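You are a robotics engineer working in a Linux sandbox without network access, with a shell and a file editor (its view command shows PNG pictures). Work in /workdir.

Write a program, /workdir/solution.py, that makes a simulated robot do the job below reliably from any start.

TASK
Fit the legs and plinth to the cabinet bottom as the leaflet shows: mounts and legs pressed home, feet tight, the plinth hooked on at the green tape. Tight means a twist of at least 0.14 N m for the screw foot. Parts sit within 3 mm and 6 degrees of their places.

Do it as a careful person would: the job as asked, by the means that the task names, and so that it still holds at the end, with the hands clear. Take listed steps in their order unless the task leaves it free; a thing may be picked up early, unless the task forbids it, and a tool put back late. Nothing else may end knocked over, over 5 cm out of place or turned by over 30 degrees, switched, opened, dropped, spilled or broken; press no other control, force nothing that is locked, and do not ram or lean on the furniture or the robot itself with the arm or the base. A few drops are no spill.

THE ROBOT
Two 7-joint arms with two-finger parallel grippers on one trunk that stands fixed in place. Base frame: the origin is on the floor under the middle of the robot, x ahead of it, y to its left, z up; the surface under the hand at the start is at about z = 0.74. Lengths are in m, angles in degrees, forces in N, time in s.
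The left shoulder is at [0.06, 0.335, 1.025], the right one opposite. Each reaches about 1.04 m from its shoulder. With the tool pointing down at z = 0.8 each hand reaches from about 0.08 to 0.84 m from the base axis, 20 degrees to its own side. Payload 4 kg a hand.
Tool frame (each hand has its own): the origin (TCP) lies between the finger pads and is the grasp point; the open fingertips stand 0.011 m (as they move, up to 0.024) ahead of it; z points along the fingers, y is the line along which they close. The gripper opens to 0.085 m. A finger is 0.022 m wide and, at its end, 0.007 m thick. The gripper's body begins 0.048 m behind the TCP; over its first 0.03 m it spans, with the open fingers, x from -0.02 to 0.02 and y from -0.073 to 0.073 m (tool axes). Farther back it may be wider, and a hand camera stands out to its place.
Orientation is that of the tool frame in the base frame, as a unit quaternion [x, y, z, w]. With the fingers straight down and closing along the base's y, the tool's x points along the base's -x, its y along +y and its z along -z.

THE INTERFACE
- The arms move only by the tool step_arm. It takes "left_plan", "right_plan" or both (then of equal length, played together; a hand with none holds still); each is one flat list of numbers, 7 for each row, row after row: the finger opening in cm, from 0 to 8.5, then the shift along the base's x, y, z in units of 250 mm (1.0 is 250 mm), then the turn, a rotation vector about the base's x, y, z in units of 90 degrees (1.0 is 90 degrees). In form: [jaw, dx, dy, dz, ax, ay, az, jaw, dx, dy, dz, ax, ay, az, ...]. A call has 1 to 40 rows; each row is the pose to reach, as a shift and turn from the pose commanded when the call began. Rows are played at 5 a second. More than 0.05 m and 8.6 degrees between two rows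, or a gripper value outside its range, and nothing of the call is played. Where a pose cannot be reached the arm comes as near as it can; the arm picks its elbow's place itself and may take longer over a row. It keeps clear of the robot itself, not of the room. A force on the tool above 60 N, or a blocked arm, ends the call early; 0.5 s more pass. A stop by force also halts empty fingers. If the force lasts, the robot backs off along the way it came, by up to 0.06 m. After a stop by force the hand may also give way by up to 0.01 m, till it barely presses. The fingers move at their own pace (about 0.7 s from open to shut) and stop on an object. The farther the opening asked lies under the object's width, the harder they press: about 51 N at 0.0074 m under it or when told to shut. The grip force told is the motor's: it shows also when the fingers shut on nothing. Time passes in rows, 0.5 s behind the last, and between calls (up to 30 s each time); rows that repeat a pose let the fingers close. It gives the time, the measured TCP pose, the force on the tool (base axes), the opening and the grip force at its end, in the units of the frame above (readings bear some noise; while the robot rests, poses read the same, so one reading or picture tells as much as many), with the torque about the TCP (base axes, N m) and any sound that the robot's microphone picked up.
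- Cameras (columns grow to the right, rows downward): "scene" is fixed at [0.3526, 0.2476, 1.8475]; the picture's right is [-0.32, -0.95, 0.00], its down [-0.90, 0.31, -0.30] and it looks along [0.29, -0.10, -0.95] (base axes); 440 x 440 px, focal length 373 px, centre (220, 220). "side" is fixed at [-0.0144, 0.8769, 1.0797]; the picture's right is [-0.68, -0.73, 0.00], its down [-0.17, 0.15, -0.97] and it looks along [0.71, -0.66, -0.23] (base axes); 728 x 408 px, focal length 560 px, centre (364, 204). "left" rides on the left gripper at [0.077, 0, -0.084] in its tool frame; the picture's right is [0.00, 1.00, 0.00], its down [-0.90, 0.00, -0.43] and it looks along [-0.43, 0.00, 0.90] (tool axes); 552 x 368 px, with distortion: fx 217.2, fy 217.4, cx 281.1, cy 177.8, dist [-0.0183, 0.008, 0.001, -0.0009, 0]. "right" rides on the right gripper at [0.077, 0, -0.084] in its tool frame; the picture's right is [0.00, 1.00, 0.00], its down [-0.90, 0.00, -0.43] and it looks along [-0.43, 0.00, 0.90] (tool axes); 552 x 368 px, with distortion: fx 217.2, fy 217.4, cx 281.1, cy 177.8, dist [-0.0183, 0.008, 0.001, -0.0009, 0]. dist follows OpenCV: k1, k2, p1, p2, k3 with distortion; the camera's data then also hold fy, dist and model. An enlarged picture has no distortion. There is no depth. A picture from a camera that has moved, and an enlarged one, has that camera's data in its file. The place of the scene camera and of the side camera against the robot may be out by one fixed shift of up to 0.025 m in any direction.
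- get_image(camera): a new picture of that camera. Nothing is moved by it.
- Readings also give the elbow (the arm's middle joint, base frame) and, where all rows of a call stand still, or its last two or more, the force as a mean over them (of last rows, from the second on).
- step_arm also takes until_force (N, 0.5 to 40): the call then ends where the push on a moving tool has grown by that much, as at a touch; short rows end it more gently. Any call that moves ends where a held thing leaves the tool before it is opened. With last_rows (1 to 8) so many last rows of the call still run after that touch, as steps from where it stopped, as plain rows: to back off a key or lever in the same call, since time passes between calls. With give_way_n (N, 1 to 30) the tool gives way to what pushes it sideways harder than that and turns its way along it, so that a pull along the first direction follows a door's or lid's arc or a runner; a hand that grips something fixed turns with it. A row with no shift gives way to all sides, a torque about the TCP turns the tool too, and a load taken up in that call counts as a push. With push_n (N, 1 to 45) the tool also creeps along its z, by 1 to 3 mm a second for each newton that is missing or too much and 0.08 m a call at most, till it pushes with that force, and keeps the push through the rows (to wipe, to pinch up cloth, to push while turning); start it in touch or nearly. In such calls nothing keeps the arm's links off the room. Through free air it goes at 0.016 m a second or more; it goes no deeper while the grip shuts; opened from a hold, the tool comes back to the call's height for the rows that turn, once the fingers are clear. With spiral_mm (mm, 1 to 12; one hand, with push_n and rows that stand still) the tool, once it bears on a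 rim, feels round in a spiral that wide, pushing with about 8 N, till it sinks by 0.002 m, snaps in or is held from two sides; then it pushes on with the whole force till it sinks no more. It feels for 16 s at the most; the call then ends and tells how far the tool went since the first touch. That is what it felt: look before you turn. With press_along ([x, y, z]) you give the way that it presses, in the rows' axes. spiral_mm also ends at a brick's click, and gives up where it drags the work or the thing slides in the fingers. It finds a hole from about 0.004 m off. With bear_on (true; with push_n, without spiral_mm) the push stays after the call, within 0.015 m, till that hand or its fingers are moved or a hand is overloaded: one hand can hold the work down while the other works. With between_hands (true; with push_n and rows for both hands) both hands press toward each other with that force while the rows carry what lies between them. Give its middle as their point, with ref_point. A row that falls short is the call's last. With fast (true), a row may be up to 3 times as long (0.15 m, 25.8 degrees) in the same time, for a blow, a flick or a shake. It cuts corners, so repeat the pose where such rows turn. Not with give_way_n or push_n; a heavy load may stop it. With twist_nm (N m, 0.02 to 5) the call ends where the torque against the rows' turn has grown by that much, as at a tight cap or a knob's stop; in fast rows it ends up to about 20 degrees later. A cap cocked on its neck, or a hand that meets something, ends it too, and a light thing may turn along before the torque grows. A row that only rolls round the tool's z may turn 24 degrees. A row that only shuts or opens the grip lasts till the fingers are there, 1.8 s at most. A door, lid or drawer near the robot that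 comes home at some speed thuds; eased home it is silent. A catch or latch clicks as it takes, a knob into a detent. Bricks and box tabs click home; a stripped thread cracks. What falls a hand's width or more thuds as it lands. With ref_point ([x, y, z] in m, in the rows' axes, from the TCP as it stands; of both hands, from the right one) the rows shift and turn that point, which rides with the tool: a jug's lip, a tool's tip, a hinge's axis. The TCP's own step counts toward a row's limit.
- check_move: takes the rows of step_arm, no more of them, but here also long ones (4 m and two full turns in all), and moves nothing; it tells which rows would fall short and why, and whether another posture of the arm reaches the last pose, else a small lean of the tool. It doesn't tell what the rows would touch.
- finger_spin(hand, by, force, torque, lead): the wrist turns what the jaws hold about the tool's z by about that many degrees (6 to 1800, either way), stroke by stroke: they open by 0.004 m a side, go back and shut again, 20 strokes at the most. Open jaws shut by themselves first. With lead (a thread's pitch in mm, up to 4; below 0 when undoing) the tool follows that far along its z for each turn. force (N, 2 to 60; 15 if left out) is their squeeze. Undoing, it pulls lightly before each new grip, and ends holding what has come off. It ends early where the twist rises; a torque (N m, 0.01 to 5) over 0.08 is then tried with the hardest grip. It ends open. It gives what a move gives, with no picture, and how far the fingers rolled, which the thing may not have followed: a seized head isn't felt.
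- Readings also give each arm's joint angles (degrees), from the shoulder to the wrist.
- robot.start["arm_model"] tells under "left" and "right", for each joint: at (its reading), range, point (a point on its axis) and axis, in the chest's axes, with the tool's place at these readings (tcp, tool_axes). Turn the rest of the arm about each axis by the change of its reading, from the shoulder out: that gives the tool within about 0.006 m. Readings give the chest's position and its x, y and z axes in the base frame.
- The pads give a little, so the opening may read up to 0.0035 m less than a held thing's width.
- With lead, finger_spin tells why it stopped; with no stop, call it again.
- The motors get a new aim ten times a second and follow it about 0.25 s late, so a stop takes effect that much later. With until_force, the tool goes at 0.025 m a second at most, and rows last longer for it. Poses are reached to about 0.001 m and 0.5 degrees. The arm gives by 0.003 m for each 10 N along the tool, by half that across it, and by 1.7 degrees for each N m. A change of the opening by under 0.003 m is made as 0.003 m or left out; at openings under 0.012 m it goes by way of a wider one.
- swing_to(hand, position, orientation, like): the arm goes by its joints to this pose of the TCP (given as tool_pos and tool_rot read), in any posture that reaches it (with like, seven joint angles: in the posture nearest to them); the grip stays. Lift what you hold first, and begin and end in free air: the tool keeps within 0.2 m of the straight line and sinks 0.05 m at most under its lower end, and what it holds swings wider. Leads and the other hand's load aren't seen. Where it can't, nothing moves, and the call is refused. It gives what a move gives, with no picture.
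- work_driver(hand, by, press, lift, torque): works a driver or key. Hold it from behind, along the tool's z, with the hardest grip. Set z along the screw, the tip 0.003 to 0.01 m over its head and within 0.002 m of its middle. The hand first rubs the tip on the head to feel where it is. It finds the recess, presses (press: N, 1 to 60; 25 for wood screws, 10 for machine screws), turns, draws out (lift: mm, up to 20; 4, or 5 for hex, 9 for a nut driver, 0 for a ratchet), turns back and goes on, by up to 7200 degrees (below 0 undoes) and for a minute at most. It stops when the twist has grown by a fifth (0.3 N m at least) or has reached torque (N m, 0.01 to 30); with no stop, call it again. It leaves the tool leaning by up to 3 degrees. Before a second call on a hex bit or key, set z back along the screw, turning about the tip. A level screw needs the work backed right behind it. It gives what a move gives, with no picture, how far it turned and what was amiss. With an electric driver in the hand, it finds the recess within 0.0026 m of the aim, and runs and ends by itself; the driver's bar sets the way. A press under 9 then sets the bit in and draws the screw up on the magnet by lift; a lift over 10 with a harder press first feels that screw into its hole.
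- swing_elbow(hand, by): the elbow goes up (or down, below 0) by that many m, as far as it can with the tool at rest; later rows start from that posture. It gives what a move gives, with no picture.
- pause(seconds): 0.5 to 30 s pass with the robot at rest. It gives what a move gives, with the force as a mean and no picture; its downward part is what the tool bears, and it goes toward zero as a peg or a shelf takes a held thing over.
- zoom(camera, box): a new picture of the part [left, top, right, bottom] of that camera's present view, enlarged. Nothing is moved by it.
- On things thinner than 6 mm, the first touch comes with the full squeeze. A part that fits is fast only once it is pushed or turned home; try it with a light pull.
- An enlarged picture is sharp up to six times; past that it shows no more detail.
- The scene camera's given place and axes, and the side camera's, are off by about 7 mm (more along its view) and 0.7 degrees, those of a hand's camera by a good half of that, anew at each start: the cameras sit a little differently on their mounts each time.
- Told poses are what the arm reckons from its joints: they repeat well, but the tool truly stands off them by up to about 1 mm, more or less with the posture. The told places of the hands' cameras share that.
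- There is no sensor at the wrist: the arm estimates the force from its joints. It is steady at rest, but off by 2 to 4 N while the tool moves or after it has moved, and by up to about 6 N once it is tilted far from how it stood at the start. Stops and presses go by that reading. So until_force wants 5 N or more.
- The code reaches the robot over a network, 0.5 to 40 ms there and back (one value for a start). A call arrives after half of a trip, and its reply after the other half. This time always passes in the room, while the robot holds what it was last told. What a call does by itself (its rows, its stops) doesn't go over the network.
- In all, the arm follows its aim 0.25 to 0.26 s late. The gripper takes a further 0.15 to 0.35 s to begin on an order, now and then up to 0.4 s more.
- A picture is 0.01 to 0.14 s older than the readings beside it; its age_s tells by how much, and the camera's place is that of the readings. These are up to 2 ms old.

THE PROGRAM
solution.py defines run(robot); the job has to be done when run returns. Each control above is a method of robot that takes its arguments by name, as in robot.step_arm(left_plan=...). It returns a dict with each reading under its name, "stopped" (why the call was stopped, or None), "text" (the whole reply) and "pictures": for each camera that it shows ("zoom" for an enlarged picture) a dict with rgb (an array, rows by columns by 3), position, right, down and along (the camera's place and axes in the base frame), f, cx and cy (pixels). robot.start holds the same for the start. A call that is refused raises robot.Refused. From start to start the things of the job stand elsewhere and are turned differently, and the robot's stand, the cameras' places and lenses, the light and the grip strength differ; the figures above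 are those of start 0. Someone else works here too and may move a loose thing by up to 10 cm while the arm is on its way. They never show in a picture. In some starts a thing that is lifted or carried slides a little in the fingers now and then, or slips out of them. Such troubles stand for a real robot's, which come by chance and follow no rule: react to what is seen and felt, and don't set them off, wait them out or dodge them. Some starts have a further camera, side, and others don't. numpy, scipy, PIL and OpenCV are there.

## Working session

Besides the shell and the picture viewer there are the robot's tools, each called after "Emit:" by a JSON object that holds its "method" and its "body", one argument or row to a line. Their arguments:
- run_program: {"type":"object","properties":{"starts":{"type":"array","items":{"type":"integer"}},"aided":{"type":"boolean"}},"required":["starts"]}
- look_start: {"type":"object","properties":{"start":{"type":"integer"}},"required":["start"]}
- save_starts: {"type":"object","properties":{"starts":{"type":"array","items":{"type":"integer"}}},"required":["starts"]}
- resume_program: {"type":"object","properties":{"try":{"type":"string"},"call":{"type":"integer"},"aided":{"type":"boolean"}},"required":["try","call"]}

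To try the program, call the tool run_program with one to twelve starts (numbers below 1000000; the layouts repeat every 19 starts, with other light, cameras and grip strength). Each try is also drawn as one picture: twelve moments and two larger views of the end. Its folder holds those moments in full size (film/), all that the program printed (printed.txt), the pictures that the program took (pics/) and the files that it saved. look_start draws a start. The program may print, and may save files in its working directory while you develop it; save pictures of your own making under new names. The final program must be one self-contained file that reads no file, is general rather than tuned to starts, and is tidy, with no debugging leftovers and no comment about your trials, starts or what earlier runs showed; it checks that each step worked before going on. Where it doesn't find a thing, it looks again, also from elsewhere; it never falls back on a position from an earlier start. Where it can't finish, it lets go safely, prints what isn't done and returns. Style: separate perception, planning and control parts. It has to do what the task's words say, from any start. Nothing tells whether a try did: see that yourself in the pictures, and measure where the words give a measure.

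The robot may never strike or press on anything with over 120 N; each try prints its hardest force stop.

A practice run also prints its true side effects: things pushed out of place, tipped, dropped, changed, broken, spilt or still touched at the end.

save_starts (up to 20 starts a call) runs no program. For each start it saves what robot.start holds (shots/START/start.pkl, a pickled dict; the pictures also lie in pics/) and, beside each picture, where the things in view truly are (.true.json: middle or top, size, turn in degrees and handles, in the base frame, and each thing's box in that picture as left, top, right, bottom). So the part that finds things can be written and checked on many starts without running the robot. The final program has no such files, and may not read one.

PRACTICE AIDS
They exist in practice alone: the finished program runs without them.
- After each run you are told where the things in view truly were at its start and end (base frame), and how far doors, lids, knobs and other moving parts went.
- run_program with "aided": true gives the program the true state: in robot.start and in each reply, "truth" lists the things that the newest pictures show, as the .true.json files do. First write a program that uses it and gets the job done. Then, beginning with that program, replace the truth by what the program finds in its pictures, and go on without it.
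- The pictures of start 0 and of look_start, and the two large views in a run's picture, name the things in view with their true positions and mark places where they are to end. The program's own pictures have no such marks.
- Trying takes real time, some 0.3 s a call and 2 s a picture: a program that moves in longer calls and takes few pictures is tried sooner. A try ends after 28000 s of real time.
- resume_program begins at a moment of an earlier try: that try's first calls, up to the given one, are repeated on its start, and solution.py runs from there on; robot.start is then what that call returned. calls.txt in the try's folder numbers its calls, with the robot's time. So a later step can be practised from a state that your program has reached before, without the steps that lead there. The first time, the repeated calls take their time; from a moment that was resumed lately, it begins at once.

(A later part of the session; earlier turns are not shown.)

```bash
cd /workdir && ls && wc -l src/*.py
```

```text
O.pkl
build.py
dbg.sh
dev.py
e.py
ed.py
exp
lg.sh
lib.py
montage.py
pics
runs
shots
solution.py
src
src_v0
start0
t_cal.py
t_common.py
t_dbg.py
t_end.py
t_far.py
t_find.py
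t_fing.py
t_plan.py
view
    25 src/00_head.py
    93 src/10_geometry.py
   190 src/15_parts.py
   149 src/20_camera.py
   132 src/25_outline.py
   302 src/30_finding.py
   108 src/35_bench.py
    90 src/40_kinematics.py
   303 src/45_planner.py
   207 src/60_control.py
   407 src/70_job.py
  2006 total
```

```bash
cd /workdir && cat src/00_head.py src/10_geometry.py src/15_parts.py src/20_camera.py
```

```text
"""Fit mounts, legs, clips, feet and the plinth to the cabinet bottom, in the leaflet's order.

Layout of this file:
    geometry     poses (4 x 4 matrices, base frame) and the shapes of parts and gripper
    perception   pictures -> camera calibration, panel, poses of loose and held parts
    planning     reach, clearance, choice of grasps, regrasps and paths
    control      one hand's moves, presses and turns
    job          the leaflet's steps, each checked before the next

Lengths are in metres, forces in newtons, angles in degrees unless a name says otherwise.
"""
import contextlib
import functools
import itertools
from dataclasses import dataclass

import cv2
import numpy as np
from scipy.ndimage import gaussian_filter1d
from scipy.optimize import least_squares
from scipy.spatial.transform import Rotation


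class Trouble(Exception):
    """A step did not work out; the job may look again and retry it."""
# ======================================================================================
# Geometry
# ======================================================================================

X, Y, UP = np.eye(3)


def unit(v):
    v = np.asarray(v, float)
    return v / np.maximum(np.linalg.norm(v, axis=-1, keepdims=True), 1e-12)


def turn(axis, degrees):
    """Rotation matrix about an axis; an array of angles gives a stack of them."""
    return Rotation.from_rotvec(np.radians(degrees)[..., None] * unit(axis)).as_matrix()


def frame(position=(0, 0, 0), rotation=np.eye(3)):
    position, rotation = np.asarray(position, float), np.asarray(rotation, float)
    pose = np.zeros(np.broadcast_shapes(position.shape[:-1], rotation.shape[:-2]) + (4, 4))
    pose[..., :3, :3], pose[..., :3, 3], pose[..., 3, 3] = rotation, position, 1
    return pose


def inverse(pose):
    back = np.swapaxes(pose[..., :3, :3], -1, -2)
    return frame(-(back @ pose[..., :3, 3:])[..., 0], back)


def apply(pose, points):
    """Points (n x 3) carried by a pose, or by each pose of a stack."""
    points = np.asarray(points, float)
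    if points.ndim == 1:
        return pose[..., :3, :3] @ points + pose[..., :3, 3]
    return points @ np.swapaxes(pose[..., :3, :3], -1, -2) + pose[..., None, :3, 3]


def shifted(pose, shift):
    return frame(pose[..., :3, 3] + shift, pose[..., :3, :3])


def turned(pose, rotation, centre):
    """The pose turned about a point of the base frame."""
    return frame(centre - rotation @ centre, rotation) @ pose


def nudge(vector):
    """Pose from a shift and a rotation vector in radians."""
    return frame(vector[:3], Rotation.from_rotvec(vector[3:]).as_matrix())


def rotation_vector(rotation):
    return Rotation.from_matrix(rotation).as_rotvec(degrees=True)


def angle_between(a, b):
    return np.degrees(np.arccos(np.clip(np.sum(unit(a) * unit(b), axis=-1), -1, 1)))


def offset(a, b):
    """Distance and angle between two poses."""
    return np.linalg.norm(a[:3, 3] - b[:3, 3]), np.linalg.norm(rotation_vector(a[:3, :3] @ b[:3, :3].T))


def alignment(a, b):
    """The least rotation that takes direction a to direction b."""
    return Rotation.align_vectors([b], [a])[0].as_matrix()


def heading(direction):
    return np.degrees(np.arctan2(direction[..., 1], direction[..., 0]))


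def wrapped(degrees):
    return (degrees + 180) % 360 - 180


def blend(start, end, fractions):
    """Poses on the straight way from one pose to another."""
    fractions = np.asarray(fractions, float)[:, None]
    spin = rotation_vector(end[:3, :3] @ start[:3, :3].T)
    rotations = Rotation.from_rotvec(fractions * spin, degrees=True).as_matrix() @ start[:3, :3]
    return frame(start[:3, 3] + fractions * (end[:3, 3] - start[:3, 3]), rotations)


def circle(radius, z, count=48):
    angles = np.linspace(0, 2 * np.pi, count, endpoint=False)
    return np.column_stack([radius * np.cos(angles), radius * np.sin(angles), np.full(count, z)])


def hull_of(points):
    """Indices of the corners of the convex hull of plane points, anticlockwise."""
    return cv2.convexHull(points.astype(np.float32), returnPoints=False)[:, 0]
class Cylinder:
    """An upright cylinder on the z axis, with its rims bevelled."""

    def __init__(self, radius, bottom, top, bevel=0.0):
        self.radius, self.bottom, self.top = radius, bottom, top
        self.vertices = np.vstack([circle(radius - bevel, bottom), circle(radius, bottom + bevel),
                                   circle(radius, top - bevel), circle(radius - bevel, top)])
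        levels = np.linspace(bottom, top, int((top - bottom) / 0.015) + 2)
        self.skin = np.vstack([circle(radius, z, 12) for z in levels])

    def distance(self, points):
        side = np.hypot(points[..., 0], points[..., 1]) - self.radius
        end = np.maximum(self.bottom - points[..., 2], points[..., 2] - self.top)
        return np.hypot(np.maximum(side, 0), np.maximum(end, 0)) + np.minimum(np.maximum(side, end), 0)


class Box:
    """A box along the axes, from one corner to the opposite one."""

    def __init__(self, low, high, spacing=0.02):
        self.low, self.high = np.minimum(low, high), np.maximum(low, high)
        self.vertices = np.array(list(itertools.product(*zip(self.low, self.high))))
        ticks = [np.linspace(a, b, int((b - a) / spacing) + 2) for a, b in zip(self.low, self.high)]
        grid = np.array(list(itertools.product(*ticks)))
        self.skin = grid[self.distance(grid) > -1e-9]

    def distance(self, points):
        beyond = np.maximum(self.low - points, points - self.high)
        return np.linalg.norm(np.maximum(beyond, 0), axis=-1) + np.minimum(beyond.max(axis=-1), 0)


class Block:
    """An upright block over a convex outline of (x, y) corners."""

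    def __init__(self, corners, bottom, top):
        self.corners, self.top = corners[hull_of(corners)], top
        self.normals = unit((np.roll(self.corners, -1, axis=0) - self.corners)[:, ::-1] * [1, -1])
        self.vertices = np.array([[x, y, z] for x, y in self.corners for z in (bottom, top)])

    def distance(self, points):
        side = (points[..., :2] @ self.normals.T - np.sum(self.corners * self.normals, axis=1)).max(axis=-1)
        return np.maximum(side, points[..., 2] - self.top)


@dataclass(frozen=True)
class Hold:
    """Where a part can be pinched: on a line parallel to its z axis, between two heights."""
    width: float
    heights: tuple
    stations: tuple
    spins: tuple = (0,)
    centre: float = 0.0


class Kind:
    """A kind of part. Its own z axis points up once it is fitted.

    rests are the rotations in which it can lie, those in which it is laid out first;
    symmetries are the rotations about its middle that leave it as it is.
    """

    def __init__(self, name, count, solids, holds, rests, laid_out, symmetries, pieces=None):
        self.name, self.count, self.solids, self.holds = name, count, solids, holds
        self.rests, self.laid_out = rests, rests[:laid_out]
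        self.pieces = pieces or [solid.vertices for solid in solids]
        self.vertices = np.vstack([solid.vertices for solid in solids])
        self.skin = np.vstack([solid.skin for solid in solids])
        self.middle = UP * (self.vertices[:, 2].min() + self.vertices[:, 2].max()) / 2
        self.symmetries = turned(np.eye(4), symmetries, self.middle)
        self.round = len(symmetries) > 2

    def distance(self, points):
        return np.min([solid.distance(points) for solid in self.solids], axis=0)

    def resting(self, rotation, spot):
        """The pose in which it lies so turned with its middle over a spot on a level surface."""
        middle, lowest = rotation @ self.middle, (self.vertices @ rotation[2]).min()
        return frame(spot - [middle[0], middle[1], lowest], rotation)


@dataclass(eq=False)
class Part:
    kind: Kind
    pose: np.ndarray
    support: float = 1.0
    studied: bool = False

    @property
    def middle(self):
        return apply(self.pose, self.kind.middle)

    @property
    def vertices(self):
        return apply(self.pose, self.kind.vertices)


@dataclass
class Load:
    """A part in the fingers: its pose in the tool frame, its width there and where it was taken from."""
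    kind: Kind
    grasp: np.ndarray
    width: float
    origin: np.ndarray


def tilts(*degrees):
    return [turn(Y, angle) for angle in degrees]


SPINS = turn(UP, np.arange(0, 360, 15))
MOUNT = Kind("mount", 4, [Cylinder(0.0075, -0.012, 0.001, 0.0015), Cylinder(0.029, 0, 0.005, 0.001),
                          Cylinder(0.0205, 0.004, 0.0275, 0.0007)],
             [Hold(0.041, (0.005, 0.0275), (0.012, 0.018))], tilts(0, 28, 110, 180), 2, SPINS)
LEG = Kind("leg", 4, [Cylinder(0.016, 0, 0.12, 0.0011)],
           [Hold(0.032, (0, 0.12), (0.06, 0.08, 0.095))], tilts(90, 0), 2, SPINS)
FOOT = Kind("foot", 4, [Cylinder(0.0205, 0, 0.022, 0.0007), Cylinder(0.0282, 0.021, 0.0327, 0.0007)],
            [Hold(0.0564, (0.021, 0.033), (0.027,))], tilts(0, 70, 90, 180), 1, SPINS)
CLIP = Kind("clip", 2, [Cylinder(0.0204, 0, 0.0137), Box([0.018, -0.008, 0], [0.028, 0.008, 0.0137]),
                        Box([0.0265, -0.0139, 0], [0.04, 0.0139, 0.0137])],
            [Hold(0.0408, (0, 0.014), (0.005, 0.009), (-15, 0, 15)), Hold(0.0604, (0, 0.014), (0.005, 0.009), (90,), 0.0098)],
            [np.eye(3), turn(Y, 9.6) @ turn(X, 90)], 1, turn(X, np.array([0, 180])))
BOARD = Box([-0.13, -0.008, 0], [0.13, 0.008, 0.125])
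HOOKS = [Box([x - 0.008, 0.008, 0.025], [x + 0.008, 0.018, 0.058]) for x in (-0.085, 0.085)]
PLINTH = Kind("plinth", 1, [BOARD, *HOOKS], [Hold(0.016, (0, 0.125), (0.105,), (0, 180))], [np.eye(3)], 1,
              np.eye(3)[None], pieces=[BOARD.vertices[BOARD.vertices[:, 2] > 0]])
KINDS = (MOUNT, LEG, CLIP, FOOT, PLINTH)

TABLE_HEIGHT = 0.74
WORK_AREA = Box([0.3, -0.62, -0.018], [1.15, 0.98, -0.018], spacing=1)
PANEL = Box([-0.132, -0.22, -0.018], [0.132, 0.22, 0])
TABLE = Box([-2, -2, -0.1], [2, 2, -0.018], spacing=4)
PANEL_TOP = PANEL.vertices[PANEL.vertices[:, 2] == 0]
HOLES = np.array([[-0.085, -0.155, 0], [0.085, -0.155, 0], [-0.085, 0.155, 0], [0.085, 0.155, 0]])
HOLE_RADIUS = 0.0077
RACK = Box([-0.162, -0.026, -0.016], [0.162, 0.026, 0])
RACK_PITCH = 0.086
PLINTH_STAND = Box([-0.1, -0.032, -0.006], [0.1, 0.032, 0.012])
SLOT = np.array([0.03325, 0, 0.0137])
TONGUE_OFFSET = 0.0165
THREAD_LENGTH, THREAD_PITCH, THREAD_TURNS = 0.0195, 0.003, 3

# Where each kind sits over its hole, how far above that it first meets what takes it, and at what height it is surely in.
SEATS = {MOUNT: frame(), LEG: frame(0.005 * UP), CLIP: frame(0.028 * UP, turn(UP, -90)), FOOT: frame(0.105 * UP),
         PLINTH: frame([-HOLES[0][0], -SLOT[0] - TONGUE_OFFSET, 0])}
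ENTRY = {MOUNT: 0.012, LEG: 0.023, CLIP: 0.097, FOOT: 0.02, PLINTH: 0.017}
ENTERED = {MOUNT: 0.007, LEG: 0.0125, CLIP: 0.003, FOOT: 0.012, PLINTH: 0.006}


def fingertip(opening):
    """How far the fingertips stand ahead of the TCP at this opening."""
    return np.sqrt(0.0572 ** 2 - (opening / 2 - 0.006) ** 2) - 0.0329


def prism(section, half_width):
    """Corners of a (y, z) section drawn out along x."""
    return np.array([[x, y, z] for x in (-half_width, half_width) for y, z in section])


def pad_pieces(opening):
    """The two finger pads with their rounded tips, in the tool frame."""
    tip, arc = fingertip(opening), np.linspace(0, np.pi / 2, 6)
    edge = [(0.006 + 0.0049 * np.cos(a), tip - 0.0049 * (1 - np.sin(a))) for a in arc] + [(0.0109, tip - 0.0375)]
    pad = np.array([[side * x, opening / 2 + y, z] for x, z in edge for side in (-1, 1) for y in (0.0001, 0.0066)])
    return [pad, pad * [1, -1, 1]]


def linkage_pieces(opening):
    """What carries the pads: their backs, the links and the palm, in the tool frame."""
    y, z = opening / 2, fingertip(opening)
    crank_y, crank_z = 0.062 + 0.11 * opening, -0.058 - 0.3 * opening
    back = prism([(y + 0.006, z - 0.006), (y + 0.014, z - 0.009), (y + 0.014, z - 0.04), (y + 0.006, z - 0.04)], 0.008)
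    knuckle = prism([(y, z - 0.037), (y + 0.014, z - 0.036), (y + 0.032, z - 0.045), (y + 0.032, z - 0.056),
                     (y, z - 0.05)], 0.015)
    links = prism([(y - 0.001, z - 0.048), (y + 0.032, z - 0.054), (crank_y, crank_z), (crank_y, crank_z - 0.014),
                   (0.04, -0.1), (0.006, -0.088)], 0.02)
    palm = prism([(-0.02, -0.048), (0.02, -0.048), (0.04, -0.085), (0.04, -0.1), (-0.04, -0.1), (-0.04, -0.085)], 0.02)
    return [piece * [1, side, 1] for piece in (back, knuckle, links) for side in (-1, 1)] + [palm]


def hand_spheres(opening):
    """Spheres (x, y, z, radius in the tool frame) that fill the gripper, its camera and the wrist."""
    y, z = opening / 2, fingertip(opening)
    half = [[x, y + 0.004, z - back, 0.005] for x in (-0.006, 0.006) for back in (0.005, 0.018, 0.031)]
    half += [[0, y + 0.008, z - back, 0.007] for back in (0.013, 0.03)]
    half += [[x, across, depth, 0.006] for x in (-0.014, 0.014) for across, depth in ((0.012, -0.054), (y + 0.005, z - 0.054))]
    half += [[0, y + 0.017, z - 0.051, 0.016], [0, 0.044 + 0.11 * opening, -0.066 - 0.3 * opening, 0.021],
             [0, 0.015, -0.07, 0.022], [0.055, 0.025, -0.158, 0.03]]
    middle = [[-0.042, 0, -0.097, 0.021], [0.082, 0, -0.098, 0.023], [0.055, 0, -0.115, 0.018], [0, 0, -0.1, 0.041]]
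    middle += [[0, 0, depth, 0.048] for depth in (-0.14, -0.19, -0.25, -0.31)]
    return np.vstack([half, np.array(half) * [1, -1, 1, 1], middle])
# ======================================================================================
# Perception
# ======================================================================================

CAMERA_IN_TOOL = frame([0.0771, 0, -0.0843], turn(Y, -25.5) @ turn(UP, 90))


def camera_pose(picture):
    axes = np.column_stack([picture["right"], picture["down"], picture["along"]])
    return frame(picture["position"], Rotation.from_matrix(axes).as_matrix())


class View:
    """One undistorted picture together with the pose of the camera that took it, as told and as corrected."""

    def __init__(self, picture, told, correction=np.eye(4), balance=(1, 1, 1)):
        self.colours = cv2.GaussianBlur(np.asarray(picture["rgb"], np.float32), (0, 0), 0.7) * np.float32(balance)
        self.height, self.width = self.colours.shape[:2]
        self.hidden = np.zeros((self.height, self.width), np.uint8)
        self.told, self.pose = told, told @ correction
        self.focal = float(picture["f"])
        self.centre = np.array([picture["cx"], picture["cy"]]) - 0.5

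    @property
    def eye(self):
        return self.pose[:3, 3]

    def project(self, points):
        local = (np.asarray(points) - self.eye) @ self.pose[:3, :3]
        return self.centre + self.focal * local[..., :2] / np.maximum(local[..., 2:], 1e-3)

    def on_level(self, pixels, z):
        """Where the rays through the pixels meet the level plane at height z."""
        flat = (np.asarray(pixels, float) - self.centre) / self.focal
        rays = np.concatenate([flat, np.ones_like(flat[..., :1])], axis=-1) @ self.pose[:3, :3].T
        return self.eye + rays * (z - self.eye[2]) / np.minimum(rays[..., 2:], -1e-3)

    def pixels_per_metre(self, point):
        return self.focal / max((point - self.eye) @ self.pose[:3, 2], 1e-3)

    def scale_on(self, z):
        """Pixels per metre in the picture's middle, for things at height z."""
        return self.pixels_per_metre(self.on_level([self.width / 2, self.height / 2], z))

    def over(self, block):
        """Mask of the pixels that show the top of a block."""
        pixels = np.dstack(np.meshgrid(np.arange(0, self.width, 2), np.arange(0, self.height, 2)))
        inside = block.distance(self.on_level(pixels, block.top - 1e-4)) < 0
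        return cv2.resize(inside.astype(np.uint8), (self.width, self.height), interpolation=cv2.INTER_NEAREST)

    def contains(self, pixels, border=0):
        return np.all((pixels >= border) & (pixels <= np.array([self.width, self.height]) - 1 - border), axis=-1)

    def cover(self, pieces, pose):
        """Mask of the pixels that convex pieces at a pose cover."""
        mask = np.zeros_like(self.hidden)
        for points in (apply(pose, vertices) for vertices in pieces):
            points = points[(points - self.eye) @ self.pose[:3, 2] > 0.02]
            if len(points) > 2:
                pixels = np.clip(self.project(points), -20000, 20000)
                cv2.fillConvexPoly(mask, np.round(pixels[hull_of(pixels)] * 8).astype(np.int32), 1, shift=3)
        return mask

    def hide(self, pieces, pose, border=0.0015):
        """Rule out the pixels that these pieces cover, with a border (metres) round them."""
        size = 2 * int(min(border * self.pixels_per_metre(pose[:3, 3]), 15) + 3) + 1
        self.hidden |= cv2.dilate(self.cover(pieces, pose), cv2.getStructuringElement(cv2.MORPH_ELLIPSE, (size, size)))

    def shows(self, pixels):
        return self.contains(pixels, 4) & (self.sample(self.hidden, pixels) == 0)

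    def sample(self, image, pixels):
        flat = pixels.reshape(-1, pixels.shape[-2], 2).astype(np.float32)
        values = cv2.remap(image, flat[..., 0], flat[..., 1], cv2.INTER_LINEAR, borderMode=cv2.BORDER_REPLICATE)
        return values.reshape(pixels.shape[:-1] + image.shape[2:])


def hole_pixels(view, z):
    """Middles of the dark round spots of a hole's size that lie in a white surface at height z."""
    blue = np.ascontiguousarray(view.colours[..., 2])
    nearest = view.focal / max(view.eye[2] - z, 0.05)
    window = np.ones((int(2 * HOLE_RADIUS * nearest * 1.6) | 1,) * 2, np.uint8)
    ground = cv2.morphologyEx(blue, cv2.MORPH_CLOSE, window)
    count, labels, stats, _ = cv2.connectedComponentsWithStats((blue < 0.68 * ground).astype(np.uint8))
    found = []
    for label in np.nonzero(stats[:, 4] >= 10)[0]:
        left, top, wide, high, area = stats[label]
        if label == 0 or area < 0.55 * wide * high or max(wide, high) > len(window):
            continue
        middle = view.on_level([left + (wide - 1) / 2, top + (high - 1) / 2], z)
        rim = view.project(middle + circle(HOLE_RADIUS, 0))
        ring = view.project(middle + circle(2 * HOLE_RADIUS, 0))
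        if not (view.contains(ring).all() and 0.6 < area / cv2.contourArea(rim.astype(np.float32)) < 1.5):
            continue
        around = view.sample(view.colours, ring)
        white = np.median(around, axis=0)
        if white[2] < 0.68 * white[0] or white[2] < 90 or around[:, 2].min() < 0.75 * white[2]:
            continue
        rows, columns = np.nonzero(cv2.dilate((labels == label).astype(np.uint8), np.ones((5, 5), np.uint8)))
        weights = np.clip((0.85 - blue[rows, columns] / white[2]) / 0.3, 0, 1)
        found.append(np.average(np.column_stack([columns, rows]), axis=0, weights=weights))
    return np.array(found).reshape(-1, 2)


def white_balance(views, panel):
    """Gains for red, green and blue that make the panel white."""
    spots = apply(panel, [[x, y, 0] for x in np.linspace(-0.11, 0.11, 9) for y in np.linspace(-0.2, 0.2, 15)])
    colours = np.vstack([view.sample(view.colours, view.project(spots))[view.shows(view.project(spots))] for view in views])
    colours = colours[colours.min(axis=1) > 120]
    unclipped = colours[colours.max(axis=1) < 250]
    white = np.median(unclipped if len(unclipped) > 5 else colours, axis=0) if len(colours) else np.ones(3)
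    return white.mean() / white


def match_holes(view, panel, reach):
    """(hole number, pixel) for the holes seen within reach of where the panel's pose puts them."""
    pixels = hole_pixels(view, panel[2, 3])
    if not len(pixels):
        return []
    misses = np.linalg.norm(apply(panel, HOLES)[:, None] - view.on_level(pixels, panel[2, 3]), axis=2)
    return [(hole, pixels[row.argmin()]) for hole, row in enumerate(misses) if row.min() < reach]


def calibrate(views, panel, camera_spread, panel_spread, landmarks=()):
    """Correct a camera's pose on its mount, and the panel's pose, so that all seen holes agree.

    The spreads are how far each may be off: (shift, turn in degrees). Landmarks are pairs of
    points: where one should lie in the told camera's frame, and where the camera sees it.
    """
    sightings = [(view, hole, pixel) for view in views for hole, pixel in match_holes(view, panel, 0.06)]
    if len(sightings) < 3:
        raise Trouble("the panel's holes are not seen")
    spread = np.array([camera_spread[0]] * 3 + [np.radians(camera_spread[1])] * 3
                      + [panel_spread[0]] * 3 + [np.radians(panel_spread[1])])

    def poses(x):
        return nudge(x[:6]), panel @ nudge([*x[6:9], 0, 0, x[9]])

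    def misses(scaled):
        correction, moved = poses(scaled * spread)
        errors = []
        for view, hole, pixel in sightings:
            local = apply(inverse(view.told @ correction) @ moved, HOLES[hole])
            errors.append(local[:2] - local[2] * (pixel - view.centre) / view.focal)
        near = [apply(correction, seen) - due for due, seen in landmarks]
        return np.concatenate([np.ravel(errors) / 0.0005, np.ravel(near) / 0.0001, scaled])

    solution = least_squares(misses, np.zeros(10), loss="soft_l1", f_scale=2.0)
    return poses(solution.x * spread)
```

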